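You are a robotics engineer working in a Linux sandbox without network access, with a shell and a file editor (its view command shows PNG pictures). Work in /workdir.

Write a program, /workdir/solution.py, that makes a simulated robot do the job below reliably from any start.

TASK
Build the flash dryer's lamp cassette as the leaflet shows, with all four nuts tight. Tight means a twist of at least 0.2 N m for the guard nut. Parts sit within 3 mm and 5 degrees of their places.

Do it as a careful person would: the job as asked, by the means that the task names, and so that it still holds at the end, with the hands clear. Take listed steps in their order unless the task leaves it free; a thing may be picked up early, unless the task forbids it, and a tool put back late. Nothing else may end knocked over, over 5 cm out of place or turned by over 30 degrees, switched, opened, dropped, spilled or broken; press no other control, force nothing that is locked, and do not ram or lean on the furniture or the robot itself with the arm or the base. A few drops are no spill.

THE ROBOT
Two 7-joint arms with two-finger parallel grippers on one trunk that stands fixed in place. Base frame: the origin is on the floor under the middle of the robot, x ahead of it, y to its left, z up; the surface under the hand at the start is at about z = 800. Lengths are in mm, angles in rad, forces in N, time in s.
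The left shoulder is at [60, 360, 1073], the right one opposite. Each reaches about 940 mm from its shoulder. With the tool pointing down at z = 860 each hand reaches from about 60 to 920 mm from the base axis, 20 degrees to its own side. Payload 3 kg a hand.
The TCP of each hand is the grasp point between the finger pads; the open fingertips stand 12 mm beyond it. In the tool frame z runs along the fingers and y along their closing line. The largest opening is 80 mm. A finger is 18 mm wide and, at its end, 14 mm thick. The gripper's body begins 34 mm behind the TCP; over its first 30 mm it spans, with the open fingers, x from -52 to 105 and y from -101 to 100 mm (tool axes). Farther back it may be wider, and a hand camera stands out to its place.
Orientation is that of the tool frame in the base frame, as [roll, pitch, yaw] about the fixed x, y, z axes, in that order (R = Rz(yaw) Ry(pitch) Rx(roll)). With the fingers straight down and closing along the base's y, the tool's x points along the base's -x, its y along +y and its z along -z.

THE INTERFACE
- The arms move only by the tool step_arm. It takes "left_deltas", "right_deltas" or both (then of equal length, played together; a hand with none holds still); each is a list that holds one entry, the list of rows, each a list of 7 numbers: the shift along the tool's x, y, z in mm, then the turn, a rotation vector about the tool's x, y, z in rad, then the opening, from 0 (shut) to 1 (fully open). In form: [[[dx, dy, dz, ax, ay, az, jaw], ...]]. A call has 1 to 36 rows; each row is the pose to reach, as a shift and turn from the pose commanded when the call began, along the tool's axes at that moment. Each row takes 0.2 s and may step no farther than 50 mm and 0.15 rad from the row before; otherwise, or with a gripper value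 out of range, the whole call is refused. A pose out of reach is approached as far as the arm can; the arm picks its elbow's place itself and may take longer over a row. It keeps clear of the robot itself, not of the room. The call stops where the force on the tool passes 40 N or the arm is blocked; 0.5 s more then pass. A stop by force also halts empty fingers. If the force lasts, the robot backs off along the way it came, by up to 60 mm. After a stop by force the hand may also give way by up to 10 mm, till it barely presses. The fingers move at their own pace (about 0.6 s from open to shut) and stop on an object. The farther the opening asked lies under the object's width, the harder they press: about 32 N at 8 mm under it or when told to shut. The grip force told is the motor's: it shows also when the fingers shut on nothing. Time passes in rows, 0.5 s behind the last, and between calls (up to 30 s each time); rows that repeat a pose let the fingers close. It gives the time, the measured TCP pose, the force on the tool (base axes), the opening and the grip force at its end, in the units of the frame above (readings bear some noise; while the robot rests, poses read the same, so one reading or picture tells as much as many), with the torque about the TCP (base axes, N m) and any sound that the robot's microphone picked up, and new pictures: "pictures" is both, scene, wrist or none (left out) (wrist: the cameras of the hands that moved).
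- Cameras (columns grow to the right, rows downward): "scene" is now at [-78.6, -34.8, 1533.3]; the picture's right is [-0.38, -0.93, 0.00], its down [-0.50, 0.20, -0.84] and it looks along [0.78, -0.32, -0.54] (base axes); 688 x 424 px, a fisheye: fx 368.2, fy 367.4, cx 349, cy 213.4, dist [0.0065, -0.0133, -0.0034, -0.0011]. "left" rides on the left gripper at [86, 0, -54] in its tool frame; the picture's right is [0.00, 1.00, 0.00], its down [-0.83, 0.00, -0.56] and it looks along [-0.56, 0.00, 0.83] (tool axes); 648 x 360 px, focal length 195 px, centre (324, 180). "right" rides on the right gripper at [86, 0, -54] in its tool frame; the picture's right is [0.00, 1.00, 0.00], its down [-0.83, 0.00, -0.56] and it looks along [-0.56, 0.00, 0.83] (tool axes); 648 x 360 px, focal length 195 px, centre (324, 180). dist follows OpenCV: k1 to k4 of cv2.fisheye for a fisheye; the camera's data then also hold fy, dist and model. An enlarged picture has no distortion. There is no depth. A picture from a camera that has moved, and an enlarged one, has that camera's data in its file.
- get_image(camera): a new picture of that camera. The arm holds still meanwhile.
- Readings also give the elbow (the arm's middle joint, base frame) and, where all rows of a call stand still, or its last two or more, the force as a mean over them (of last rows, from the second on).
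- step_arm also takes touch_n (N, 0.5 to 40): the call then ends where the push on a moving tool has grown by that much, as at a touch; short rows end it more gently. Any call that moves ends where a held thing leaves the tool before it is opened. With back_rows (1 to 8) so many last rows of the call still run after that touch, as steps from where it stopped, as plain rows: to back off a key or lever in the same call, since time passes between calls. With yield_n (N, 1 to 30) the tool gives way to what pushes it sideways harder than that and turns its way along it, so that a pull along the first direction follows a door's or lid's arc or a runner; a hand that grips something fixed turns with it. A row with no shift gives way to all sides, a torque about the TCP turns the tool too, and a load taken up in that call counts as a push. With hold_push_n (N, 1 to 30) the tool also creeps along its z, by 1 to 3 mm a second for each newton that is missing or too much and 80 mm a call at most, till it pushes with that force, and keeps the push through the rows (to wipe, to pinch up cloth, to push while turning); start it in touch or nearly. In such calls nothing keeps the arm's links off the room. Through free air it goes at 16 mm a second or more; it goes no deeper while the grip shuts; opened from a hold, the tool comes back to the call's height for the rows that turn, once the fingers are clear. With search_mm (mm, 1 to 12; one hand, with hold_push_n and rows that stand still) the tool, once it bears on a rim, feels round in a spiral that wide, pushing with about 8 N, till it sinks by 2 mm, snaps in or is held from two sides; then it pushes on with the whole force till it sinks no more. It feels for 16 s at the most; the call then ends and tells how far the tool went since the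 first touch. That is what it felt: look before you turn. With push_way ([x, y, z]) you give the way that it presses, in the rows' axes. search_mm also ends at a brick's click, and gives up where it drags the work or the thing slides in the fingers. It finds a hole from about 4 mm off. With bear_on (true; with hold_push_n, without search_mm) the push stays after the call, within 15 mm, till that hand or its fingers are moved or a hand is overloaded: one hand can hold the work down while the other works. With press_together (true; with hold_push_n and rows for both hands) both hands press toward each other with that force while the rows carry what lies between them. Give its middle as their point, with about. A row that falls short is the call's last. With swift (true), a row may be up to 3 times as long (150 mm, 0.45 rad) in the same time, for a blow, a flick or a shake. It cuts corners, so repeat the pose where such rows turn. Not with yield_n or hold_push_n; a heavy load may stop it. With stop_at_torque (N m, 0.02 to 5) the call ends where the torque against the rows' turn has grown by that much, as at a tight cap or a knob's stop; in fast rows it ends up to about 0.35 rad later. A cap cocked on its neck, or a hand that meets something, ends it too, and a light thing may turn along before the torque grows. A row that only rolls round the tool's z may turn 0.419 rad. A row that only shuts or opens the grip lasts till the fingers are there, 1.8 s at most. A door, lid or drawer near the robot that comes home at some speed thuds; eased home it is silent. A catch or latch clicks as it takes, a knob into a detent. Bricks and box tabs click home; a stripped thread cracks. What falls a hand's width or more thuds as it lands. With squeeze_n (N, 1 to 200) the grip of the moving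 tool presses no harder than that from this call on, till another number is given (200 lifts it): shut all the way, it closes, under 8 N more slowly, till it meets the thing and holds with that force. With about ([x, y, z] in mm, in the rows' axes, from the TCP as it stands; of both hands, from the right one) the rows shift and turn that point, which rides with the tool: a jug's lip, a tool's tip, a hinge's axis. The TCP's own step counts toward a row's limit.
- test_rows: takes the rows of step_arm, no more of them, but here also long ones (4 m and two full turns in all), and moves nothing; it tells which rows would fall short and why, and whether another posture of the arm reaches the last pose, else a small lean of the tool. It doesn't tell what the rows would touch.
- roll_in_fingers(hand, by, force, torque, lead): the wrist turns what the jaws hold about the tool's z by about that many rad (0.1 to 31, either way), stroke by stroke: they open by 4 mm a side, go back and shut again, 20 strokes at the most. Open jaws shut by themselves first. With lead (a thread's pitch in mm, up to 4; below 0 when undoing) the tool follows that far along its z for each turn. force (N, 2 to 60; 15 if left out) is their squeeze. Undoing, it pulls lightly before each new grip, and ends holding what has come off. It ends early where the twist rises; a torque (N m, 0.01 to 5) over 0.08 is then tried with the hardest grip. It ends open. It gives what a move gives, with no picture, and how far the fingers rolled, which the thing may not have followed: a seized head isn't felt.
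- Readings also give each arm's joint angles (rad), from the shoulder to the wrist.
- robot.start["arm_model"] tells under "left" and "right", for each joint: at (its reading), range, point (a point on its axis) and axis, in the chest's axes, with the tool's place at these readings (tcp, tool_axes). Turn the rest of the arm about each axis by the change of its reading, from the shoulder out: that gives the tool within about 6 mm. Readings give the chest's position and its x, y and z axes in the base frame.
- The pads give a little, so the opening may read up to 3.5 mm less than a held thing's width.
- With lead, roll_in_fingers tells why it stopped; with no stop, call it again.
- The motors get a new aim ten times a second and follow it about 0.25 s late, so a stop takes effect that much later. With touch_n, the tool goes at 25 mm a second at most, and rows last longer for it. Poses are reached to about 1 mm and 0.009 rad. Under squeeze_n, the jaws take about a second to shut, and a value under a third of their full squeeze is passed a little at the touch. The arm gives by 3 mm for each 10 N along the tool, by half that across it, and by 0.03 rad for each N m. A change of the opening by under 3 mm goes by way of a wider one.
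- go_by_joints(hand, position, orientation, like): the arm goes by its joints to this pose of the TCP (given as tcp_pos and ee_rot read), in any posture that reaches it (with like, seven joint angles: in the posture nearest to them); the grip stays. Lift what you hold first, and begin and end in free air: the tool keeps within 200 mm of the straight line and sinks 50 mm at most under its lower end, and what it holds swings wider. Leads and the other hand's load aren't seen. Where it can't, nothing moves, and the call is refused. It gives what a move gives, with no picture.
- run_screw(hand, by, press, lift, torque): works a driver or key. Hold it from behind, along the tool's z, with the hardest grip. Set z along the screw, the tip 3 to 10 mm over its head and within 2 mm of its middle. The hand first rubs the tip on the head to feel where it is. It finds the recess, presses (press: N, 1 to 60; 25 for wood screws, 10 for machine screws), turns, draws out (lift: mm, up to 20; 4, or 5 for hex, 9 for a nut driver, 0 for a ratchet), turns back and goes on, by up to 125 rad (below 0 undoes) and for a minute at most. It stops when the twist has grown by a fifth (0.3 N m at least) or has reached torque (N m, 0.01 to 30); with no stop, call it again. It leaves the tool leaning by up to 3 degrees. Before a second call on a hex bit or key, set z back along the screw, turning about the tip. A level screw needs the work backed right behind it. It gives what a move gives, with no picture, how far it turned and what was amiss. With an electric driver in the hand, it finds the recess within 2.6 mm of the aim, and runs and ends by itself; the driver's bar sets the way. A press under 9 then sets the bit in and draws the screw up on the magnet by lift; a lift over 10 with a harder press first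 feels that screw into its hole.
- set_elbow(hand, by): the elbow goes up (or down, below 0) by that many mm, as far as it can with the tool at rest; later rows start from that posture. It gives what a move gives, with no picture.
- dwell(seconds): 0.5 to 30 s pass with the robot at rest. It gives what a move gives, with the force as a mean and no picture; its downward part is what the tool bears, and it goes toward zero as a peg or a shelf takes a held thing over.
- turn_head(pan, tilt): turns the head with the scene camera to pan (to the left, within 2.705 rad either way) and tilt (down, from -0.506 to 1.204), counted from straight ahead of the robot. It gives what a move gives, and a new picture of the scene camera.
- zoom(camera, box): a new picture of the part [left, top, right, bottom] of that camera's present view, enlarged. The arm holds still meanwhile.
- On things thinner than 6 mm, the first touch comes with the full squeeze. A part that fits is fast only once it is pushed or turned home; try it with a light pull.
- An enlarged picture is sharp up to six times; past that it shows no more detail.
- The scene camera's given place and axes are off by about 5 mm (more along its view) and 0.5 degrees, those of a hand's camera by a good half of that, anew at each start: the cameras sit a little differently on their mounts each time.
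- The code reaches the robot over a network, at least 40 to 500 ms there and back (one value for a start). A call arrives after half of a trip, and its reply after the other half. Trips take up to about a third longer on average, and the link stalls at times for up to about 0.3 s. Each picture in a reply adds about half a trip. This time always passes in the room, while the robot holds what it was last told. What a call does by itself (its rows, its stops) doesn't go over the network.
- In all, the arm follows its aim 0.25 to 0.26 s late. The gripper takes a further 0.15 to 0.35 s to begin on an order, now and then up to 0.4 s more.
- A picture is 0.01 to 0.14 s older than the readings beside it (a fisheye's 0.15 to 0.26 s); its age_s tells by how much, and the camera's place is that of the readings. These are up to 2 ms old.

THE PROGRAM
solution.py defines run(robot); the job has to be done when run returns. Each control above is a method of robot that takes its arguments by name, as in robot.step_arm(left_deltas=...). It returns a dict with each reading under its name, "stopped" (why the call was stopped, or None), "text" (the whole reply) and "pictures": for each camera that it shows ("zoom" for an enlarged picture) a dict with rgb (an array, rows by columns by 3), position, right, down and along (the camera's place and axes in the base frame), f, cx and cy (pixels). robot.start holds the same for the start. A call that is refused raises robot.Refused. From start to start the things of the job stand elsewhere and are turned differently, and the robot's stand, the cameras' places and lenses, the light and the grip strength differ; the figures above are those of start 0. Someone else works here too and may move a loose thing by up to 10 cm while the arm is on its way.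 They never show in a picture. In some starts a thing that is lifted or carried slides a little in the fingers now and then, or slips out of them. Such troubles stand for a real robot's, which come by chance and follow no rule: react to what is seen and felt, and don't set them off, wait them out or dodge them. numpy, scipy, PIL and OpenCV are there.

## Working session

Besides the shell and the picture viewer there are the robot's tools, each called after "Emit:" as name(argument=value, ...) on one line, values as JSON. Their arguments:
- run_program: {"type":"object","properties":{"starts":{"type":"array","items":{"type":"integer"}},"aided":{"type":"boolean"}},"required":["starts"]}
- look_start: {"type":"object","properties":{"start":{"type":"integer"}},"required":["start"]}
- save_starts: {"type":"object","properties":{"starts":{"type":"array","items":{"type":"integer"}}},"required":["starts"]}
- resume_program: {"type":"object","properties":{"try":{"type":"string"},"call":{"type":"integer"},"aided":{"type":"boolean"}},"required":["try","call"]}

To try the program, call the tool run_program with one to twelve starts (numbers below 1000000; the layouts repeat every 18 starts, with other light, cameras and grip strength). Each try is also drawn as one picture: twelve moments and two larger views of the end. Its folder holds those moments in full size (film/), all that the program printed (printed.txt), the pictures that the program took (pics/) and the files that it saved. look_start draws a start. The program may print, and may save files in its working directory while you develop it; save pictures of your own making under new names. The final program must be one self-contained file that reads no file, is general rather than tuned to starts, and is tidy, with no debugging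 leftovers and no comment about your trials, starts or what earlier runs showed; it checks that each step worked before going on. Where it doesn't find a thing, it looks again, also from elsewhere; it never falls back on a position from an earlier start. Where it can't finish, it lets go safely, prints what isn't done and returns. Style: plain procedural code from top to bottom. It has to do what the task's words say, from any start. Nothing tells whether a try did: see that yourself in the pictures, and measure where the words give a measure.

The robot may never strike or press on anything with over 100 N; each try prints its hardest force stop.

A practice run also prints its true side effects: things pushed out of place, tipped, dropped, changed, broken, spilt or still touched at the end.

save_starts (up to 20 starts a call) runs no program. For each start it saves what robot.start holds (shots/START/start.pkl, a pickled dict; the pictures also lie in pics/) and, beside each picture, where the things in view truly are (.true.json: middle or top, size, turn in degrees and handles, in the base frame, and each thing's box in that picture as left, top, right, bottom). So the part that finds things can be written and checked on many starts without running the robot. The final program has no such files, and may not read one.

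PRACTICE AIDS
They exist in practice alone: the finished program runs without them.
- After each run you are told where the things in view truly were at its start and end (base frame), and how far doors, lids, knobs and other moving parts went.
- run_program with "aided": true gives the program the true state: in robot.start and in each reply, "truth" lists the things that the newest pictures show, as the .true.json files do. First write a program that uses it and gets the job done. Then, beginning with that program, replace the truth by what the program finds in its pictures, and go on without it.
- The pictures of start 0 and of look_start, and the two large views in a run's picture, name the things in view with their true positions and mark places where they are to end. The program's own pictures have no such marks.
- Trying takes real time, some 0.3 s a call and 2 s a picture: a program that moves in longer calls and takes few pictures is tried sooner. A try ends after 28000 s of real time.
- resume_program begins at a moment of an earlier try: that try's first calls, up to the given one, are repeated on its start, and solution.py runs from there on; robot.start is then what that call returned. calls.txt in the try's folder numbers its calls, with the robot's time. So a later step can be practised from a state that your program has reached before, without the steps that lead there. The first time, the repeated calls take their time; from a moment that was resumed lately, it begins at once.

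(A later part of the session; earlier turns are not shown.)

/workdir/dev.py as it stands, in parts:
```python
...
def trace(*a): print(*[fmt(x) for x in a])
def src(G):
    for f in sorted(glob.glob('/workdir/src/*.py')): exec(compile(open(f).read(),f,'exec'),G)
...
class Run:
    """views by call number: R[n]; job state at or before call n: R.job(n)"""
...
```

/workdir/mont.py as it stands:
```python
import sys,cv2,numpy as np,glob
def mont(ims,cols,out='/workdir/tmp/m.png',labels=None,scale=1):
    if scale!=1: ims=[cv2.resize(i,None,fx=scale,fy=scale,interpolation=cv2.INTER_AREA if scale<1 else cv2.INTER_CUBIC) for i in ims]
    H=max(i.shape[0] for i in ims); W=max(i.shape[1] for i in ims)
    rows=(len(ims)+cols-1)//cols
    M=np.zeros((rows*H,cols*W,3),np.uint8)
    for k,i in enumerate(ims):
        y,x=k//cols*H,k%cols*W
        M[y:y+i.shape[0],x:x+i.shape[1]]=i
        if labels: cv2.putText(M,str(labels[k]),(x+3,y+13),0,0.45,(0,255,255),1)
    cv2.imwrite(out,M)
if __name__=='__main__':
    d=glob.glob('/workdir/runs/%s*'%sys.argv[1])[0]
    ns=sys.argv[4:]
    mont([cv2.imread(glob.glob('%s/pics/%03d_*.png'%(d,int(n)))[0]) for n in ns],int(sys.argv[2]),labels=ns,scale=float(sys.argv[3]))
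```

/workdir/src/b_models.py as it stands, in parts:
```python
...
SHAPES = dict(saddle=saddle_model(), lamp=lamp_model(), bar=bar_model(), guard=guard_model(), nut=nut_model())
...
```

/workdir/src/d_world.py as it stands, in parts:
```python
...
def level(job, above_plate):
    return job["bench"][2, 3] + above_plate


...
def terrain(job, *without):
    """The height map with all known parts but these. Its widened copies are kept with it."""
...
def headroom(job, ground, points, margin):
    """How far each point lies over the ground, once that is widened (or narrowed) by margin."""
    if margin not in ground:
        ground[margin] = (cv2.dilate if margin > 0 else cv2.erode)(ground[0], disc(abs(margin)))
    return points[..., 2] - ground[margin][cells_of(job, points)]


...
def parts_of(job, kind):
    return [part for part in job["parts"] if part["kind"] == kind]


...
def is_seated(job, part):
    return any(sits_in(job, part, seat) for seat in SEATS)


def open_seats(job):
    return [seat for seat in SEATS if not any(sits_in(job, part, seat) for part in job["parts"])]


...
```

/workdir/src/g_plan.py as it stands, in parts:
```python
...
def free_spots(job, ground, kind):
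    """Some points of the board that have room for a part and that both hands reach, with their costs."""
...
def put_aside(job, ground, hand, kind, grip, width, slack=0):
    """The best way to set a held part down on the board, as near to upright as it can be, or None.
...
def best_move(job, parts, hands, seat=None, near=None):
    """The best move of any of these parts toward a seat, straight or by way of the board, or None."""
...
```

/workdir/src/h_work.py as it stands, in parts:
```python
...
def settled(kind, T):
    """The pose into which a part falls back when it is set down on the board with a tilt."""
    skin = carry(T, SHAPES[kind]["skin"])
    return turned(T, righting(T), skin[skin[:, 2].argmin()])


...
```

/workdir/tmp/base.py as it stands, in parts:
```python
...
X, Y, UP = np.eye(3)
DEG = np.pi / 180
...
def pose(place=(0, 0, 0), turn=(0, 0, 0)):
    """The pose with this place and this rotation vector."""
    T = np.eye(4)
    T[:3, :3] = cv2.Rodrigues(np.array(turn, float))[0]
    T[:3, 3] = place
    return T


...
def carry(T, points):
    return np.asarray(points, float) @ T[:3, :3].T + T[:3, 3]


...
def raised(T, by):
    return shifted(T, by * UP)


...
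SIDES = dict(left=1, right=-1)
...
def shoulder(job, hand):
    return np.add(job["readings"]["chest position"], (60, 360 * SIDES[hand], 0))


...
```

Emit:
run_program(starts=[18,37,49,50,52,62,74])

```text
start 18: the program ran to its end; ended at 1260 s after 783 calls; force stops 0; side effects: none; picture: runs/031_start18/film.png
truly, at the start (base frame, mm): lamp saddle middle [613.0, 317.0, 824.0], turned 0.0 degrees; lamp saddle middle [877.0, 242.0, 812.0], turned -93.0 degrees; lamp saddle middle [519.0, -24.0, 824.0], turned -120.0 degrees; lamp saddle middle [851.0, -9.0, 824.0], turned 154.0 degrees; lamp saddle middle [522.0, 82.0, 824.0], turned 53.0 degrees; lamp saddle middle [684.0, 380.0, 812.0], turned -10.0 degrees; lamp saddle middle [887.0, 296.0, 812.0], turned -88.0 degrees; lamp saddle middle [758.0, 376.0, 812.0], turned 96.0 degrees; quartz lamp middle [716.0, 230.0, 829.0], turned -90.0 degrees; quartz lamp middle [754.0, 230.0, 829.0], turned -90.0 degrees; quartz lamp middle [792.0, 230.0, 829.0], turned -90.0 degrees; quartz lamp middle [774.0, 102.0, 818.0], turned 180.0 degrees; keeper bar middle [547.0, 230.0, 825.0], turned -90.0 degrees; keeper bar middle [547.0, -290.0, 825.0], turned -90.0 degrees; lamp guard middle [745.0, -290.0, 822.0], turned -90.0 degrees; guard nut middle [866.0, -134.0, 811.0], turned -68.0 degrees
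truly, at the end (base frame, mm): lamp saddle middle [694.0, 57.0, 832.0], turned 90.0 degrees; lamp saddle middle [618.0, 57.0, 832.0], turned 90.0 degrees; lamp saddle middle [732.0, -118.0, 832.0], turned -90.0 degrees; lamp saddle middle [656.0, -118.0, 832.0], turned 90.0 degrees; lamp saddle middle [732.0, 57.0, 832.0], turned 90.0 degrees; lamp saddle middle [655.0, 57.0, 832.0], turned 91.0 degrees; lamp saddle middle [618.0, -119.0, 832.0], turned -90.0 degrees; lamp saddle middle [694.0, -118.0, 832.0], turned 90.0 degrees; quartz lamp middle [732.0, -31.0, 838.0], turned -90.0 degrees; quartz lamp middle [693.0, -31.0, 838.0], turned -90.0 degrees; quartz lamp middle [656.0, -30.0, 838.0], turned -90.0 degrees; quartz lamp middle [617.0, -31.0, 838.0], turned 90.0 degrees; keeper bar middle [674.0, 58.0, 849.0], turned 0.0 degrees; keeper bar middle [675.0, -119.0, 849.0], turned 0.0 degrees; lamp guard middle [674.0, -30.0, 864.0], turned -90.0 degrees; guard nut middle [586.0, 57.0, 870.0], turned -117.0 degrees
4 of 4 nuts are tight

start 37: the program ran to its end; ended at 1222 s after 761 calls; force stops 0; side effects: none; picture: runs/031_start37/film.png
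truly, at the start (base frame, mm): lamp saddle middle [603.0, 92.0, 824.0], turned 72.0 degrees; lamp saddle middle [501.0, 33.0, 812.0], turned -97.0 degrees; lamp saddle middle [810.0, -74.0, 824.0], turned 58.0 degrees; lamp saddle middle [833.0, -153.0, 824.0], turned -18.0 degrees; lamp saddle middle [583.0, 339.0, 812.0], turned -94.0 degrees; lamp saddle middle [884.0, 236.0, 812.0], turned -110.0 degrees; lamp saddle middle [688.0, 345.0, 812.0], turned 167.0 degrees; lamp saddle middle [876.0, -14.0, 812.0], turned 116.0 degrees; quartz lamp middle [716.0, 180.0, 829.0], turned -90.0 degrees; quartz lamp middle [754.0, 180.0, 829.0], turned -90.0 degrees; quartz lamp middle [792.0, 180.0, 829.0], turned -90.0 degrees; quartz lamp middle [830.0, 180.0, 829.0], turned -90.0 degrees; keeper bar middle [547.0, 180.0, 825.0], turned -90.0 degrees; keeper bar middle [547.0, -340.0, 825.0], turned -90.0 degrees; lamp guard middle [720.0, -340.0, 822.0], turned -118.0 degrees; guard nut middle [495.0, -316.0, 808.0], turned 4.0 degrees
truly, at the end (base frame, mm): lamp saddle middle [617.0, 8.0, 832.0], turned -90.0 degrees; lamp saddle middle [693.0, 9.0, 832.0], turned -90.0 degrees; lamp saddle middle [732.0, -167.0, 832.0], turned 90.0 degrees; lamp saddle middle [655.0, 8.0, 832.0], turned -90.0 degrees; lamp saddle middle [656.0, -167.0, 832.0], turned -90.0 degrees; lamp saddle middle [694.0, -167.0, 832.0], turned -90.0 degrees; lamp saddle middle [731.0, 9.0, 832.0], turned -90.0 degrees; lamp saddle middle [618.0, -168.0, 832.0], turned -90.0 degrees; quartz lamp middle [731.0, -80.0, 838.0], turned -90.0 degrees; quartz lamp middle [693.0, -80.0, 838.0], turned -90.0 degrees; quartz lamp middle [656.0, -80.0, 838.0], turned -90.0 degrees; quartz lamp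 middle [618.0, -81.0, 838.0], turned -90.0 degrees; keeper bar middle [674.0, 9.0, 849.0], turned 0.0 degrees; keeper bar middle [675.0, -167.0, 849.0], turned -180.0 degrees; lamp guard middle [675.0, -79.0, 864.0], turned -90.0 degrees; guard nut middle [763.0, -167.0, 870.0], turned 101.0 degrees
4 of 4 nuts are tight

start 49: the program ran to its end; ended at 1307 s after 790 calls; force stops 0; side effects: none; picture: runs/031_start49/film.png
truly, at the start (base frame, mm): lamp saddle middle [606.0, 137.0, 824.0], turned 9.0 degrees; lamp saddle middle [601.0, 392.0, 812.0], turned 26.0 degrees; lamp saddle middle [625.0, 414.0, 812.0], turned -49.0 degrees; lamp saddle middle [872.0, 258.0, 812.0], turned 131.0 degrees; lamp saddle middle [498.0, 293.0, 817.0], turned -71.0 degrees; lamp saddle middle [671.0, 333.0, 824.0], turned 135.0 degrees; lamp saddle middle [527.0, -121.0, 824.0], turned -91.0 degrees; lamp saddle middle [489.0, 75.0, 810.0], turned -155.0 degrees; quartz lamp middle [716.0, 230.0, 829.0], turned -90.0 degrees; quartz lamp middle [754.0, 230.0, 829.0], turned -90.0 degrees; quartz lamp middle [792.0, 230.0, 829.0], turned -90.0 degrees; quartz lamp middle [830.0, 230.0, 829.0], turned -90.0 degrees; keeper bar middle [547.0, 230.0, 825.0], turned -90.0 degrees; keeper bar middle [547.0, -290.0, 825.0], turned -90.0 degrees; lamp guard middle [745.0, -290.0, 822.0], turned -90.0 degrees; guard nut middle [686.0, -430.0, 812.0], turned 131.0 degrees
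truly, at the end (base frame, mm): lamp saddle middle [693.0, -118.0, 832.0], turned 90.0 degrees; lamp saddle middle [656.0, -118.0, 832.0], turned 90.0 degrees; lamp saddle middle [731.0, 58.0, 832.0], turned -90.0 degrees; lamp saddle middle [732.0, -118.0, 832.0], turned 90.0 degrees; lamp saddle middle [617.0, 58.0, 832.0], turned -90.0 degrees; lamp saddle middle [693.0, 58.0, 832.0], turned -90.0 degrees; lamp saddle middle [655.0, 58.0, 832.0], turned 90.0 degrees; lamp saddle middle [618.0, -118.0, 832.0], turned -90.0 degrees; quartz lamp middle [731.0, -31.0, 838.0], turned -90.0 degrees; quartz lamp middle [618.0, -31.0, 838.0], turned -90.0 degrees; quartz lamp middle [656.0, -29.0, 838.0], turned -90.0 degrees; quartz lamp middle [693.0, -31.0, 838.0], turned -90.0 degrees; keeper bar middle [674.0, 58.0, 849.0], turned 0.0 degrees; keeper bar middle [674.0, -118.0, 849.0], turned 0.0 degrees; lamp guard middle [674.0, -30.0, 864.0], turned -90.0 degrees; guard nut middle [586.0, 58.0, 870.0], turned -43.0 degrees
4 of 4 nuts are tight

start 50: the program ran to its end; ended at 1235 s after 773 calls; force stops 0; side effects: none; picture: runs/031_start50/film.png
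truly, at the start (base frame, mm): lamp saddle middle [674.0, 272.0, 824.0], turned 70.0 degrees; lamp saddle middle [901.0, 266.0, 812.0], turned 11.0 degrees; lamp saddle middle [680.0, 186.0, 824.0], turned -65.0 degrees; lamp saddle middle [793.0, 271.0, 824.0], turned -67.0 degrees; lamp saddle middle [715.0, 435.0, 810.0], turned -103.0 degrees; lamp saddle middle [536.0, 147.0, 824.0], turned -32.0 degrees; lamp saddle middle [620.0, 369.0, 824.0], turned -141.0 degrees; lamp saddle middle [871.0, 216.0, 812.0], turned -117.0 degrees; quartz lamp middle [716.0, 280.0, 829.0], turned -90.0 degrees; quartz lamp middle [754.0, 280.0, 829.0], turned -90.0 degrees; quartz lamp middle [840.0, 50.0, 818.0], turned -80.0 degrees; quartz lamp middle [830.0, 280.0, 829.0], turned -90.0 degrees; keeper bar middle [547.0, 280.0, 825.0], turned -90.0 degrees; keeper bar middle [547.0, -240.0, 825.0], turned -90.0 degrees; lamp guard middle [736.0, -269.0, 822.0], turned 6.0 degrees; guard nut middle [537.0, -386.0, 808.0], turned -159.0 degrees
truly, at the end (base frame, mm): lamp saddle middle [732.0, 107.0, 832.0], turned 90.0 degrees; lamp saddle middle [656.0, -68.0, 832.0], turned 90.0 degrees; lamp saddle middle [618.0, 107.0, 832.0], turned -90.0 degrees; lamp saddle middle [656.0, 107.0, 832.0], turned -90.0 degrees; lamp saddle middle [618.0, -68.0, 832.0], turned -90.0 degrees; lamp saddle middle [732.0, -69.0, 832.0], turned 90.0 degrees; lamp saddle middle [694.0, 107.0, 832.0], turned -90.0 degrees; lamp saddle middle [694.0, -69.0, 832.0], turned -90.0 degrees; quartz lamp middle [694.0, 19.0, 838.0], turned -90.0 degrees; quartz lamp middle [732.0, 18.0, 838.0], turned -90.0 degrees; quartz lamp middle [618.0, 19.0, 838.0], turned -90.0 degrees; quartz lamp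 middle [656.0, 19.0, 838.0], turned -90.0 degrees; keeper bar middle [675.0, -69.0, 849.0], turned 0.0 degrees; keeper bar middle [676.0, 107.0, 849.0], turned 0.0 degrees; lamp guard middle [676.0, 20.0, 864.0], turned 90.0 degrees; guard nut middle [763.0, -69.0, 870.0], turned -146.0 degrees
4 of 4 nuts are tight

start 52: the program ran to its end; ended at 1147 s after 537 calls; force stops 0; side effects: none; picture: runs/031_start52/film.png
truly, at the start (base frame, mm): lamp saddle middle [594.0, 334.0, 812.0], turned -157.0 degrees; lamp saddle middle [634.0, 217.0, 824.0], turned 26.0 degrees; lamp saddle middle [521.0, -119.0, 824.0], turned 153.0 degrees; lamp saddle middle [678.0, 290.0, 824.0], turned 110.0 degrees; lamp saddle middle [670.0, 350.0, 812.0], turned 100.0 degrees; lamp saddle middle [852.0, -5.0, 824.0], turned 76.0 degrees; lamp saddle middle [730.0, 332.0, 812.0], turned 70.0 degrees; lamp saddle middle [881.0, 55.0, 810.0], turned -132.0 degrees; quartz lamp middle [716.0, 180.0, 829.0], turned -90.0 degrees; quartz lamp middle [754.0, 180.0, 829.0], turned -90.0 degrees; quartz lamp middle [950.0, 244.0, 806.0], turned 109.0 degrees; quartz lamp middle [830.0, 180.0, 829.0], turned -90.0 degrees; keeper bar middle [547.0, 180.0, 825.0], turned -90.0 degrees; keeper bar middle [547.0, -340.0, 825.0], turned -90.0 degrees; lamp guard middle [745.0, -340.0, 822.0], turned -90.0 degrees; guard nut middle [497.0, 21.0, 808.0], turned 28.0 degrees
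truly, at the end (base frame, mm): lamp saddle middle [656.0, -169.0, 832.0], turned -90.0 degrees; lamp saddle middle [732.0, 8.0, 832.0], turned 90.0 degrees; lamp saddle middle [618.0, 8.0, 832.0], turned -90.0 degrees; lamp saddle middle [656.0, 8.0, 832.0], turned 90.0 degrees; lamp saddle middle [693.0, 8.0, 832.0], turned 90.0 degrees; lamp saddle middle [694.0, -168.0, 832.0], turned 90.0 degrees; lamp saddle middle [732.0, -168.0, 832.0], turned 90.0 degrees; lamp saddle middle [609.0, 96.0, 822.0], turned -2.0 degrees; quartz lamp middle [716.0, 180.0, 829.0], turned -90.0 degrees; quartz lamp middle [754.0, 180.0, 829.0], turned -90.0 degrees; quartz lamp middle [950.0, 244.0, 806.0], turned 109.0 degrees; quartz lamp middle [830.0, 180.0, 829.0], turned -90.0 degrees; keeper bar middle [547.0, 180.0, 825.0], turned -90.0 degrees; keeper bar middle [547.0, -340.0, 825.0], turned -90.0 degrees; lamp guard middle [745.0, -340.0, 822.0], turned -90.0 degrees; guard nut middle [497.0, 21.0, 808.0], turned 28.0 degrees
stopped: dev: no progress
not done: 1 saddle(s) not in place
not done: 4 lamp(s) not in place
not done: 2 bar(s) not in place
not done: 1 guard(s) not in place
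not done: 4 nut(s) not in place
0 of 4 nuts are tight

start 62: the program ran to its end; ended at 1408 s after 825 calls; force stops 0; side effects: none; picture: runs/031_start62/film.png
truly, at the start (base frame, mm): lamp saddle middle [745.0, 61.0, 824.0], turned 175.0 degrees; lamp saddle middle [923.0, 121.0, 812.0], turned 146.0 degrees; lamp saddle middle [668.0, 176.0, 824.0], turned 157.0 degrees; lamp saddle middle [489.0, 28.0, 812.0], turned -120.0 degrees; lamp saddle middle [640.0, 245.0, 824.0], turned 159.0 degrees; lamp saddle middle [873.0, 113.0, 812.0], turned 152.0 degrees; lamp saddle middle [600.0, 66.0, 824.0], turned 92.0 degrees; lamp saddle middle [681.0, 51.0, 824.0], turned -17.0 degrees; quartz lamp middle [716.0, 130.0, 829.0], turned -90.0 degrees; quartz lamp middle [838.0, -84.0, 818.0], turned 87.0 degrees; quartz lamp middle [792.0, 130.0, 829.0], turned -90.0 degrees; quartz lamp middle [830.0, 130.0, 829.0], turned -90.0 degrees; keeper bar middle [547.0, 130.0, 825.0], turned -90.0 degrees; keeper bar middle [547.0, -390.0, 825.0], turned -90.0 degrees; lamp guard middle [729.0, -461.0, 822.0], turned -2.0 degrees; guard nut middle [694.0, -286.0, 820.0], turned -88.0 degrees
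truly, at the end (base frame, mm): lamp saddle middle [617.0, -218.0, 832.0], turned 90.0 degrees; lamp saddle middle [655.0, -218.0, 832.0], turned -90.0 degrees; lamp saddle middle [731.0, -41.0, 832.0], turned -90.0 degrees; lamp saddle middle [731.0, -217.0, 832.0], turned 90.0 degrees; lamp saddle middle [693.0, -41.0, 832.0], turned -90.0 degrees; lamp saddle middle [693.0, -217.0, 832.0], turned -90.0 degrees; lamp saddle middle [655.0, -42.0, 832.0], turned 90.0 degrees; lamp saddle middle [617.0, -42.0, 832.0], turned -90.0 degrees; quartz lamp middle [655.0, -130.0, 838.0], turned -90.0 degrees; quartz lamp middle [617.0, -129.0, 838.0], turned 90.0 degrees; quartz lamp middle [693.0, -130.0, 838.0], turned -90.0 degrees; quartz lamp middle [731.0, -130.0, 838.0], turned -90.0 degrees; keeper bar middle [674.0, -42.0, 849.0], turned -180.0 degrees; keeper bar middle [674.0, -218.0, 849.0], turned -180.0 degrees; lamp guard middle [674.0, -130.0, 864.0], turned 90.0 degrees; guard nut middle [762.0, -218.0, 870.0], turned -94.0 degrees
4 of 4 nuts are tight

start 74: the program ran to its end; ended at 1897 s after 1066 calls; force stops 0; side effects: none; picture: runs/031_start74/film.png
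truly, at the start (base frame, mm): lamp saddle middle [689.0, 246.0, 824.0], turned -67.0 degrees; lamp saddle middle [637.0, 223.0, 824.0], turned -45.0 degrees; lamp saddle middle [855.0, 50.0, 824.0], turned 5.0 degrees; lamp saddle middle [616.0, 329.0, 812.0], turned -112.0 degrees; lamp saddle middle [678.0, 161.0, 824.0], turned 115.0 degrees; lamp saddle middle [876.0, 9.0, 824.0], turned 129.0 degrees; lamp saddle middle [585.0, 21.0, 824.0], turned -15.0 degrees; lamp saddle middle [583.0, -21.0, 824.0], turned -167.0 degrees; quartz lamp middle [766.0, 180.0, 829.0], turned -90.0 degrees; quartz lamp middle [810.0, 304.0, 818.0], turned -177.0 degrees; quartz lamp middle [842.0, 180.0, 829.0], turned -90.0 degrees; quartz lamp middle [880.0, 180.0, 829.0], turned -90.0 degrees; keeper bar middle [597.0, 180.0, 825.0], turned -90.0 degrees; keeper bar middle [597.0, -340.0, 825.0], turned -90.0 degrees; lamp guard middle [860.0, -416.0, 822.0], turned -95.0 degrees; guard nut middle [585.0, -128.0, 820.0], turned 20.0 degrees
truly, at the end (base frame, mm): lamp saddle middle [783.0, 7.0, 832.0], turned -90.0 degrees; lamp saddle middle [707.0, 7.0, 832.0], turned 90.0 degrees; lamp saddle middle [706.0, -169.0, 832.0], turned -90.0 degrees; lamp saddle middle [744.0, -169.0, 832.0], turned -90.0 degrees; lamp saddle middle [745.0, 7.0, 832.0], turned 90.0 degrees; lamp saddle middle [668.0, -169.0, 832.0], turned 90.0 degrees; lamp saddle middle [782.0, -169.0, 832.0], turned -90.0 degrees; lamp saddle middle [669.0, 7.0, 832.0], turned -90.0 degrees; quartz lamp middle [707.0, -82.0, 838.0], turned -90.0 degrees; quartz lamp middle [669.0, -82.0, 838.0], turned 90.0 degrees; quartz lamp middle [783.0, -82.0, 838.0], turned -90.0 degrees; quartz lamp middle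 [744.0, -82.0, 838.0], turned -90.0 degrees; keeper bar middle [725.0, 7.0, 849.0], turned 0.0 degrees; keeper bar middle [725.0, -169.0, 849.0], turned 180.0 degrees; lamp guard middle [726.0, -80.0, 864.0], turned -90.0 degrees; guard nut middle [813.0, -169.0, 870.0], turned 118.0 degrees
a saddle slipped out of the fingers
4 of 4 nuts are tight
```

```bash
cd /workdir && python3 audit.py 031 | cut -c1-260 | grep -v "out of reach\|creep"
```

```text
== runs/031_start18 783 1259 STATE 0 open; real 2339 cpu 72 mem 404 ['4 of 4 nuts are tight']
    S+ S+ S+ S+ S+ S+ s+ S_S_S+ L+ L+ L+ L+ B+ B+ g+ N+ n+ n+ n_n+ tttt
     56 the left tool went since the first touch: [0.9, 0.3, -0.3]
   twists [['0.35', '0.45', '0.36'], ['0.19', '0.45', '0.50'], ['0.24', '0.44', '0.33'], ['0.29', '0.33', '0.41'], ['0.34', '0.29', '0.45'], ['-0.09', '0.51', '0.59'], ['0.39', '0.37', '0.48'], ['0.34', '0.21']]
== runs/031_start37 761 1221 STATE 0 open; real 2363 cpu 64 mem 396 ['4 of 4 nuts are tight']
    S+ S+ s+ s+ s+ S+ S+ s+ L+ L+ L+ L+ B+ b+ g+ N+ N+ n+ n+ tttt
   twists [['0.30', '0.31', '0.39'], ['0.43', '0.33', '0.28'], ['0.21', '0.42', '0.41'], ['0.30', '0.34', '0.30'], ['0.27', '0.46', '0.22'], ['0.19', '0.40', '0.41'], ['0.21', '0.43', '0.38'], ['0.37', '0.43', '0.22']]
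== runs/031_start49 790 1305 STATE 0 open; real 2551 cpu 77 mem 406 ['4 of 4 nuts are tight']
    S!S+ S+ S+ S+ S+ S+ S_S+ S_S+ L+ L+ L+ L+ B+ B+ g+ N+ n+ n+ n+ tttt
     43 MISTAKEN saddle <606.1 136.8 823.7 y8.7 t0.0>
   twists [['0.23', '0.36', '0.35'], ['0.30', '0.26', '0.24'], ['0.33', '0.35', '0.26'], ['0.31', '0.27', '0.22'], ['0.29', '0.38', '0.20'], ['0.24', '0.31', '0.20'], ['0.38', '0.37', '0.38'], ['0.29', '0.37', '0.25']]
== runs/031_start50 773 1234 STATE 0 open; real 2548 cpu 67 mem 461 ['4 of 4 nuts are tight']
    S+ S+ S+ S+ S+ S+ S_S+ S_S+ L+ L+ L+ L+ B+ B+ g+ N+ n+ n+ n+ tttt
     158 the left tool went since the first touch: [0.8, -0.1, -0.3]
   twists [['0.30', '0.37', '0.45'], ['0.13', '0.42', '0.43'], ['0.32', '0.38', '0.16'], ['0.19', '0.40', '0.36'], ['0.25', '0.35', '0.46'], ['0.38', '0.51', '0.48'], ['0.26', '0.36', '0.45'], ['0.40', '0.56', '0.50']]
== runs/031_start52 534 1136 STATE 12 open; real 1625 cpu 197 mem 346 ['stopped: dev: no progress', 'not done: 1 saddle(s) not in place', 'not done: 4 lamp(s) not in place', 'not done: 2 bar(s) not in place', 'not done: 1 guard(s) not in place', 'not done: 4 n
    S+ S+ S+ S+ S_s+ s+ S_S+ S_S_S_S_S_S_S_S_S_S_S_S_S_S_S_S_S_S_S_S_S_
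     176 the right tool went since the first touch: [-1.0, 0.5, -0.1]
   twists []
== runs/031_start62 825 1406 STATE 0 open; real 2576 cpu 82 mem 397 ['4 of 4 nuts are tight']
    S+ S+ S+ S_S+ s+ S_s+ S_s+ L_S+ L+ L+ L+ l+ b+ b+ g+ n!n+ n+ n+ n_n+ tttt
     461 MISTAKEN nut <768.7 -318.8 819.6 y-7.9 t0.0>
   twists [['0.37', '0.36', '0.37'], ['0.24', '0.41', '0.55'], ['0.25', '0.30', '0.47'], ['0.65', '0.41'], ['0.38', '0.26', '0.21'], ['0.35', '0.29', '0.25'], ['0.42', '0.52'], ['0.58', '0.63']]
== runs/031_start74 1066 1895 STATE 0 open; real 3597 cpu 94 mem 416 ['a saddle slipped out of the fingers', '4 of 4 nuts are tight']
    S+ S+ S+ S+ s+s+ S_s+ S+_s+ L_S_s+ L+ L+ L+ L+ B+ b+ gg+ n_n_N+ N+ n+ n_n+ tttt
     128 stopped in row 9 (right hand): the held thing left the tool; the commanded pose is now the measured one
   twists [['0.25', '0.34', '0.37'], ['0.40', '0.30', '0.28'], ['0.29', '0.30', '0.38'], ['0.38', '0.36', '0.29'], ['0.41', '0.37', '0.35'], ['0.40', '0.25'], ['0.38', '0.41', '0.25'], ['0.18', '0.33', '0.25']]
```

```bash
cd /workdir && grep -n "PLAN" runs/031_start52/log.txt | sed -n '9,16p' | cut -c1-200; ./lg 031_start52 205 300 | cut -c1-200 | head -90
```

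```text
276:198 458 PLAN left saddle <606.3 91.7 823.4 y-45.3 t0.0> <606.7 92.2 830.4 y44.7 t175.0> 34.00 True 0.18
301:217 491 PLAN left saddle <880.7 54.5 809.7 y77.5 t89.1> <876.9 56.1 818.8 y-24.8 t155.4> 35.19 False 17.24
325:234 530 PLAN left saddle <610.1 95.5 821.4 y9.7 t90.0> <610.1 95.5 828.4 y90.6 t180.0> 38.00 False 14.71
348:249 561 PLAN left saddle <609.9 95.1 821.4 y97.5 t90.0> <609.9 95.1 828.4 y90.1 t180.0> 38.00 False 17.71
371:264 592 PLAN left saddle <609.6 93.7 821.4 y99.3 t90.0> <609.6 93.7 828.4 y89.6 t180.0> 38.00 False 20.71
394:279 622 PLAN left saddle <609.1 95.6 821.4 y-73.6 t90.0> <609.1 95.6 828.4 y90.0 t180.0> 38.00 False 23.71
417:294 654 PLAN left saddle <610.7 94.6 821.4 y-71.3 t90.0> <610.7 94.6 828.4 y89.3 t180.0> 38.00 False 26.71
440:309 684 PLAN left saddle <608.9 94.2 821.4 y97.8 t90.0> <608.9 94.2 828.4 y89.3 t180.0> 38.00 False 29.71
205 472   holding 19.60 20 42.10 (1.60 -0.10 -0.30)
206 474  put True <656.2 -167.7 831.4 y90.1 t0.0> 0.14
207 480   travel left <655.9 -167.7 862.8 y-179.9 t175.0> q (0.94 1.06 -0.35 1.00 0.28 1.05 0.63) (269 125 1156)
209 480   grip <0.2 0.0 6.2 y90.0 t175.0> -> <0.5 -0.0 4.9 y90.0 t174.3> (0.84 0.75 0.65)
212 483   grip <0.5 -0.0 4.9 y90.0 t174.3> -> <0.1 0.1 5.3 y90.0 t174.2> (0.91 0.86 0.76)
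214 488     ! step_arm touch 3 
214 488   short (-0.27 -0.12 0.51) (-0.50 0.00 0.70)
217 491 STATE 12 open; real 766 cpu 41 mem 346
217 491 PLAN left saddle <880.7 54.5 809.7 y77.5 t89.1> <876.9 56.1 818.8 y-24.8 t155.4> 35.19 False 17.24
219 502   travel left <876.9 56.1 918.8 y-24.8 t155.4> q (0.22 1.12 0.28 0.85 -0.30 0.77 -3.11) (365 270 1138)
221 506   travel left <878.4 56.2 869.4 y-24.8 t155.4> q (0.23 1.23 0.27 0.79 -0.31 0.72 -3.11) (372 263 1104)
222 506  replan (<873.7 56.6 816.8 y-12.2 t155.0> <4.0 -0.0 10.0 y-0.0 t90.0> 46.38 False 18.02)
223 510   travel left <873.7 56.6 869.4 y-12.2 t155.0> q (0.27 1.17 0.18 0.88 -0.33 0.68 -2.85) (368 261 1123)
225 514   at part (0.04 0.79 1.49) (0.30 -0.70 0.70)
226 516   holding 23.40 24 42.10 (0.00 -0.10 0.70)
227 517  put False <610.3 94.8 823.4 y90.0 t90.0> 12.24
228 523   travel left <610.3 88.6 850.2 y90.0 t165.0> q (0.73 0.56 -0.25 1.87 -0.12 0.85 -0.97) (250 215 1297)
230 523   grip <3.4 -0.0 11.3 y-0.0 t90.0> -> <8.3 0.1 14.1 y0.3 t90.2> (0.48 0.75 0.67)
231 527     ! step_arm touch 5 
231 527   aside (0.42 -0.01 0.48)
234 530 STATE 12 open; real 813 cpu 43 mem 346
234 530 PLAN left saddle <610.1 95.5 821.4 y9.7 t90.0> <610.1 95.5 828.4 y90.6 t180.0> 38.00 False 14.71
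235 538   travel left <610.1 95.5 928.4 y90.6 t180.0> q (0.60 0.36 -0.16 1.97 0.08 0.82 -1.17) (224 264 1343)
237 541   travel left <610.1 95.7 869.4 y90.6 t180.0> q (0.58 0.46 -0.14 1.99 0.10 0.69 -1.18) (242 252 1320)
238 541  replan (<610.0 95.5 828.4 y90.0 t180.0> <-0.0 -0.0 7.0 y-180.0 t90.0> 38.00 False 14.72)
240 548   at part (0.15 1.09 0.27) (0.20 0.30 -0.60)
241 550   holding 23.30 24 41.60 (0.00 -0.40 0.20)
242 551  put False <609.7 95.7 821.4 y90.0 t90.0> 11.71
243 554   travel left <609.7 96.9 845.6 y90.0 t180.0> q (0.60 0.51 -0.15 1.99 0.12 0.64 -1.20) (254 244 1308)
245 554   grip <-1.2 -0.0 7.3 y-180.0 t90.0> -> <-1.1 0.1 6.8 y-2.1 t90.0> (0.81 0.76 0.66)
246 557     ! step_arm touch 4 
246 557   aside (0.26 0.21 0.46)
249 561 STATE 12 open; real 858 cpu 51 mem 346
249 561 PLAN left saddle <609.9 95.1 821.4 y97.5 t90.0> <609.9 95.1 828.4 y90.1 t180.0> 38.00 False 17.71
250 569   travel left <609.9 95.1 928.4 y90.1 t180.0> q (0.59 0.36 -0.15 1.97 0.08 0.81 -1.17) (221 265 1338)
252 572   travel left <610.0 95.5 869.4 y90.1 t180.0> q (0.58 0.47 -0.13 1.99 0.09 0.69 -1.18) (245 252 1319)
253 572  replan (<610.0 95.4 828.4 y89.8 t180.0> <-0.0 -0.0 7.0 y-180.0 t90.0> 38.00 False 17.72)
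255 579   at part (-0.52 0.48 1.27) (0.00 0.10 -0.50)
256 581   holding 23.50 24 41.70 (0.30 0.20 -0.40)
257 582  put False <609.8 95.7 821.4 y90.0 t90.0> 11.71
258 584   travel left <609.8 96.3 845.6 y90.0 t180.0> q (0.58 0.51 -0.14 1.99 0.12 0.65 -1.21) (252 244 1308)
260 584   grip <-0.6 -0.0 7.3 y-180.0 t90.0> -> <0.5 0.1 6.5 y-154.0 t90.2> (0.85 0.80 0.70)
261 588     ! step_arm touch 5 
261 588   aside (0.34 -1.01 0.23)
264 592 STATE 12 open; real 900 cpu 59 mem 346
264 592 PLAN left saddle <609.6 93.7 821.4 y99.3 t90.0> <609.6 93.7 828.4 y89.6 t180.0> 38.00 False 20.71
265 599   travel left <609.6 93.7 928.4 y89.6 t180.0> q (0.59 0.36 -0.15 1.98 0.07 0.81 -1.17) (221 268 1340)
267 603   travel left <609.5 93.9 869.4 y89.6 t180.0> q (0.58 0.46 -0.13 2.00 0.09 0.69 -1.19) (243 251 1319)
268 603  replan (<609.5 94.0 828.4 y89.4 t180.0> <0.0 -0.0 7.0 y-180.0 t90.0> 38.00 False 20.71)
270 610   at part (1.28 1.13 -0.13) (-0.10 1.10 -0.40)
271 611   holding 23.40 24 42.40 (0.10 -0.50 -0.10)
272 613  put False <609.6 95.6 821.4 y-41.9 t90.0> 11.71
273 615   travel left <609.6 96.5 845.4 y90.0 t180.0> q (0.59 0.51 -0.14 2.00 0.11 0.64 -1.20) (251 243 1308)
275 615   grip <-0.9 -0.0 7.1 y-180.0 t90.0> -> <-0.0 0.1 6.3 y177.5 t90.0> (0.79 0.74 0.64)
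276 618     ! step_arm touch 5 
276 618   aside (-0.55 0.28 0.63)
279 622 STATE 12 open; real 937 cpu 67 mem 346
279 622 PLAN left saddle <609.1 95.6 821.4 y-73.6 t90.0> <609.1 95.6 828.4 y90.0 t180.0> 38.00 False 23.71
280 630   travel left <609.1 95.6 928.4 y90.0 t180.0> q (0.59 0.35 -0.14 1.99 0.07 0.80 -1.17) (224 265 1342)
282 633   travel left <609.1 95.4 869.4 y90.0 t180.0> q (0.57 0.46 -0.12 1.99 0.09 0.70 -1.17) (246 251 1319)
283 633  replan (<609.0 95.3 828.4 y89.8 t180.0> <0.0 -0.0 7.0 y-180.0 t90.0> 38.00 False 23.72)
285 640   at part (-0.79 0.00 -0.63) (0.90 -0.30 0.70)
286 642   holding 23.50 24 42.00 (-0.10 0.10 -0.10)
287 644  put False <609.6 95.8 821.4 y-41.9 t90.0> 11.71
288 646   travel left <609.6 95.7 844.4 y90.0 t180.0> q (0.58 0.51 -0.13 1.99 0.11 0.65 -1.20) (254 246 1306)
290 646   grip <0.1 -0.0 6.1 y-180.0 t90.0> -> <1.2 0.1 5.3 y174.9 t90.1> (0.79 0.74 0.64)
291 650     ! step_arm touch 5 
291 650   aside (0.80 -0.24 0.61)
294 654 STATE 12 open; real 975 cpu 75 mem 346
294 654 PLAN left saddle <610.7 94.6 821.4 y-71.3 t90.0> <610.7 94.6 828.4 y89.3 t180.0> 38.00 False 26.71
295 661   travel left <610.7 94.6 928.4 y89.3 t180.0> q (0.58 0.36 -0.13 1.97 0.07 0.81 -1.17) (221 265 1341)
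297 665   travel left <610.6 95.0 869.4 y89.3 t180.0> q (0.56 0.46 -0.11 1.99 0.08 0.69 -1.19) (246 253 1316)
298 665  replan (<610.5 94.8 828.4 y89.0 t180.0> <-0.0 -0.0 7.0 y-180.0 t90.0> 38.00 False 26.72)
300 672   at part (0.36 -0.77 -0.33) (-0.50 -0.10 1.00)
```

```bash
cd /workdir && cat t49.py; cat dev.py
```

```text
import os;os.environ['OPENBLAS_NUM_THREADS']='1'
from dev import *
import time,sys,collections
src(globals());cv2.setNumThreads(1)
rng=np.random.default_rng(int(sys.argv[1]));N=int(sys.argv[2])
runs=[Run(globals(),d[5:]) for d in sorted(glob.glob('runs/02[259]_*')) if '38' not in d]
for kind in sys.argv[3:]:
    C=collections.Counter()
    while sum(C.values())<N:
        R=runs[rng.integers(len(runs))]
        ns=[c for c,k in R.S if len(k['parts'])==19 and (open_seats(k) or [[0]])[0][0]==kind]
        n=ns[-1];job=R.job(n);seat=open_seats(job)[0]
        p=[p for p in parts_of(job,kind) if not is_seated(job,p)][0];p.update(tries=0,detours=0);g=terrain(job,p)
        for _ in range(200):
            b=job['bench'][:3,3];xy=b[:2]+(rng.uniform(-190,235),rng.uniform(-470,470))
            if min(np.linalg.norm(xy-shoulder(job,h)[:2]) for h in SIDES)>900: continue
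            lie=np.eye(4)
            if kind in SMALL and rng.random()<.5: lie=pose(turn=[(90*DEG,0,0),(0,90*DEG,0),(np.pi,0,0)][rng.integers(3)])
            T=pose((*xy,850),rng.uniform(0,7)*UP)@lie;s=carry(T,SHAPES[kind]['skin'])
            T=raised(T,-headroom(job,g,s,0).min());s=carry(T,SHAPES[kind]['skin']);h=headroom(job,g,s,0)
            if s[:,2].min()>level(job,-7) or headroom(job,g,s,3).min()<-.5: continue
            touch=s[h<.5][:,:2].astype('float32')
            if len(touch)>2 and cv2.pointPolygonTest(cv2.convexHull(touch),tuple(xy),True)>-.5: break
        p['pose']=T;t=time.time()
        plan=best_move(job,[p],SIDES,seat)
        res=('seat' if plan['seat'] else 'aside') if plan else 'push' if freeing_push(job,p) else 'NONE'
        C[res]+=1
        if res=='NONE' or time.time()-t>25: trace(res,R.d[14:],n,kind,T,'bench',inverse(job['bench'])@T,can_grip(job,g,kind,T),int(time.time()-t))
    print(kind,dict(C),flush=True)
import json,glob,cv2,numpy as np,pickle
from mont import mont
np.set_printoptions(precision=2,suppress=True,linewidth=170)
def load(run,n):
    d=glob.glob('/workdir/runs/%s*'%run)[0]
    p=glob.glob('%s/pics/%03d_*.png'%(d,n))[0]
    c=json.load(open(p[:-4]+'.json')); c={k:(np.array(v) if isinstance(v,list) else v) for k,v in c.items()}
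    c['rgb']=cv2.imread(p)[...,::-1].copy(); return c
def ray(c,u,v):
    d=c['along']+c['right']*(u-c['cx'])/c['f']+c['down']*(v-c['cy'])/c['f']; return d/np.linalg.norm(d)
def onz(c,u,v,z,ax=2):
    d=ray(c,u,v); return c['position']+d*(z-c['position'][ax])/d[ax]
def tri(*obs):
    A=np.zeros((3,3));b=np.zeros(3)
    for c,u,v in obs:
        d=ray(c,u,v);M=np.eye(3)-np.outer(d,d);A+=M;b+=M@c['position']
    return np.linalg.solve(A,b)
def mkview(c):
    T=np.eye(4); R=np.column_stack([c['right'],c['down'],c['along']]); u,s,vt=np.linalg.svd(R); T[:3,:3]=u@vt; T[:3,3]=c['position']
    return dict(rgb=c['rgb'],pose=T,f=c['f'],centre=np.array([c['cx']-.5,c['cy']-.5]),fingers=[],slopes={})
def draw(G,view,things,others=(),scale=1,gain=1):
    im=cv2.resize(view['rgb'][...,::-1],None,fx=scale,fy=scale,interpolation=cv2.INTER_CUBIC); im=np.clip(im*float(gain),0,255).astype(np.uint8)
    cols=[(0,0,255),(0,255,0),(255,0,255),(255,255,0)]
    for k,(shape,T) in enumerate(things):
        p,w=G['shown_edges'](view,shape,T,others)
        for u,v in (G['project'](view,G['carry'](T,p))+.5)*scale-.5:
            cv2.circle(im,(int(u*16),int(v*16)),8,cols[k%4],-1,cv2.LINE_AA,4)
    return im
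def fmt(a):
    if isinstance(a,np.ndarray) and a.shape==(): a=float(a)
    if isinstance(a,np.ndarray) and a.shape==(4,4):
        return '<%.1f %.1f %.1f y%.1f t%.1f>'%(*a[:3,3],np.degrees(np.arctan2(a[1,0],a[0,0])),np.degrees(np.arccos(np.clip(a[2,2],-1,1))))
    if isinstance(a,(float,np.floating)): return '%.2f'%a
    if isinstance(a,(tuple,list,np.ndarray)): return '('+' '.join(fmt(x) for x in a)+')'
    return str(a)
def trace(*a): print(*[fmt(x) for x in a])
def src(G):
    for f in sorted(glob.glob('/workdir/src/*.py')): exec(compile(open(f).read(),f,'exec'),G)
def unpickle(p):
    out=[]
    with open(p,'rb') as f:
        while True:
            try: out.append(pickle.load(f))
            except EOFError: return out
class Run:
    """views by call number: R[n]; job state at or before call n: R.job(n)"""
    def __init__(s,G,run):
        s.G=G;s.d=glob.glob('/workdir/runs/%s*'%run)[0] if '_' not in run else '/workdir/runs/'+run;V=unpickle(s.d+'/views.pkl');P=sorted(glob.glob(s.d+'/pics/*_zoom.png'),key=lambda p:int(p.split('/')[-1].split('_')[0]))
        assert len(V)==len(P),(len(V),len(P));s.V={v['call']:dict(v,path=p) for v,p in zip(V,P)};s.S=unpickle(s.d+'/states.pkl')
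    def __getitem__(s,n):
        G=s.G;v=dict(s.V[n],rgb=cv2.imread(s.V[n]['path'])[...,::-1].copy(),slopes={},fingers=[])
        if v['camera']!='scene': v['fingers']=[(G['model'](blocks=G['finger_blocks'](v['gap']-1)+G['HAND_BLOCKS'][:1]),v['tool'])]
        return v
    def im(s,n,gain=1): return np.clip(cv2.imread(s.V[n]['path'])*float(gain),0,255).astype('uint8')
    def job(s,n):
        import copy
        j=copy.deepcopy([k for c,k in s.S if c<=n][-1]);[p.setdefault('detours',0) for p in j['parts']];j.setdefault('mistaken',[]);j['readings']={'chest position':[0,0,1073]};j['fixed']=s.G['fixed_heights'](j);return j
    def show(s,ns,cols=3,scale=.66,gain=1): mont([s.im(n,gain) for n in ns],cols,labels=ns,scale=scale)
```

```bash
cd /workdir && cat > t60.py <<'E'
import os;os.environ['OPENBLAS_NUM_THREADS']='1'
from dev import *
import time,sys,collections
src(globals());cv2.setNumThreads(1)
def play(job,p,seat,verbose=False):
    seq=''
    for _ in range(7):
        plan=best_move(job,[p],SIDES,seat)
        if not plan: return seq+'?'
        job['hand']=plan['hand']
        if plan['seat']: return seq+'+'
        put=put_aside(job,terrain(job,p),plan['hand'],*( (p,) if 'part' in put_aside.__code__.co_varnames[:5] else (p['kind'],)),plan['grip']['pose'],plan['grip']['width'])
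        if verbose: trace(plan['hand'],plan['tool'],plan['cost'],'->',put['place'],put['place'][:3,2])
        p['pose']=settled(p['kind'],put['place']);seq+='_'
        if isinstance(p['detours'],list): p['detours'].append(p['pose'])
        else: p['detours']+=1
    return seq
def fresh(p): p.update(tries=0,detours=[] if 'part' in put_aside.__code__.co_varnames[:5] else 0)
if sys.argv[1]=='52':
    R=Run(globals(),'031_start52')
    for n in (217,234):
        job=R.job(n);p=[p for p in parts_of(job,'saddle') if not is_seated(job,p)][0];fresh(p);t=time.time()
        trace(free_spots(job,terrain(job,p),p if 'part' in free_spots.__code__.co_varnames[:3] else 'saddle'))
        print(play(job,p,open_seats(job)[0],True),time.time()-t)
    sys.exit()
rng=np.random.default_rng(int(sys.argv[1]));N=int(sys.argv[2])
runs=[Run(globals(),d[5:]) for d in sorted(glob.glob('runs/02[259]_*')+glob.glob('runs/03[01]_*')) if '38' not in d and '52' not in d]
for kind in sys.argv[3:]:
    C=collections.Counter();t0=time.time()
    while sum(C.values())<N:
        R=runs[rng.integers(len(runs))]
        ns=[c for c,k in R.S if len(k['parts'])==19 and (open_seats(k) or [[0]])[0][0]==kind]
        n=ns[-1];job=R.job(n);seat=open_seats(job)[0]
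        p=[p for p in parts_of(job,kind) if not is_seated(job,p)][0];fresh(p);g=terrain(job,p)
        for _ in range(200):
            b=job['bench'][:3,3];xy=b[:2]+(rng.uniform(-190,235),rng.uniform(-470,470))
            if min(np.linalg.norm(xy-shoulder(job,h)[:2]) for h in SIDES)>900: continue
            lie=pose(turn=[(90*DEG,0,0),(0,90*DEG,0),(np.pi,0,0)][rng.integers(3)])
            T=pose((*xy,850),rng.uniform(0,7)*UP)@lie;s=carry(T,SHAPES[kind]['skin'])
            T=raised(T,-headroom(job,g,s,0).min());s=carry(T,SHAPES[kind]['skin']);h=headroom(job,g,s,0)
            if s[:,2].min()>level(job,-7) or headroom(job,g,s,3).min()<-.5: continue
            touch=s[h<.5][:,:2].astype('float32')
            if len(touch)>2 and cv2.pointPolygonTest(cv2.convexHull(touch),tuple(xy),True)>-.5: break
        p['pose']=T
        res=play(job,p,seat);C[res]+=1
        if len(res)>4 or (res[-1]=='?' and len(res)>1): trace(res,R.d[5:],n,kind,T,'end',p['pose'])
    print(kind,dict(C),int(time.time()-t0),flush=True)
E
python3 t60.py 52; (timeout 500 python3 t60.py 1 50 saddle > tmp/o1.txt & timeout 500 python3 t60.py 1 50 nut > tmp/o2.txt; wait); cat tmp/o1.txt tmp/o2.txt
```

```text
(((605.32 94.79 811.43) 0.71) ((605.32 144.79 811.43) 0.74) ((655.32 84.79 811.43) 0.74) ((655.32 134.79 811.43) 1.48) ((605.32 194.79 811.43) 1.67) ((655.32 184.79 811.43) 3.16))
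left <876.9 56.1 818.8 y-24.8 t155.4> 16.64 -> <605.3 94.8 823.4 y-90.0 t90.0> (-1.00 -0.00 -0.00)
left <599.7 94.1 829.6 y168.0 t145.0> 14.52 -> <605.3 94.8 826.1 y-135.0 t20.0> (0.24 0.24 0.94)
__+ 4.277925252914429
(((609.75 95.71 811.43) 0.71) ((604.75 150.71 811.43) 0.75) ((649.75 125.71 811.43) 0.96) ((659.75 75.71 811.43) 1.74) ((604.75 200.71 811.43) 1.87) ((649.75 175.71 811.43) 2.63))
left <610.1 95.5 828.4 y90.6 t180.0> 11.71 -> <609.7 95.7 821.4 y90.0 t90.0> (-1.00 0.00 -0.00)
left <609.7 95.7 828.4 y90.0 t180.0> 14.71 -> <609.7 95.7 821.4 y90.0 t90.0> (-1.00 0.00 -0.00)
left <609.7 95.7 828.4 y90.0 t180.0> 17.71 -> <609.7 95.7 821.4 y90.0 t90.0> (-1.00 0.00 -0.00)
left <609.7 95.7 828.4 y90.0 t180.0> 20.71 -> <609.7 95.7 821.4 y90.0 t90.0> (-1.00 0.00 -0.00)
left <609.7 95.7 828.4 y90.0 t180.0> 23.71 -> <609.7 95.7 821.4 y90.0 t90.0> (-1.00 0.00 -0.00)
left <609.7 95.7 828.4 y90.0 t180.0> 26.71 -> <609.7 95.7 821.4 y90.0 t90.0> (-1.00 0.00 -0.00)
left <609.7 95.7 828.4 y90.0 t180.0> 29.71 -> <609.7 95.7 821.4 y90.0 t90.0> (-1.00 0.00 -0.00)
_______ 26.351834058761597
_______ dir/runs/025_start27 291 saddle <743.9 -567.2 811.6 y-89.4 t180.0> end <608.9 45.9 821.7 y-90.0 t90.0>
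_______ dir/runs/022_start19 200 saddle <890.2 198.2 810.0 y-90.6 t90.0> end <609.7 94.5 822.1 y90.0 t90.0>
saddle {'__+': 23, '_+': 22, '?': 1, '_______': 2, '___+': 2} 224
nut {'__+': 22, '_+': 26, '___+': 1, '?': 1} 77
```

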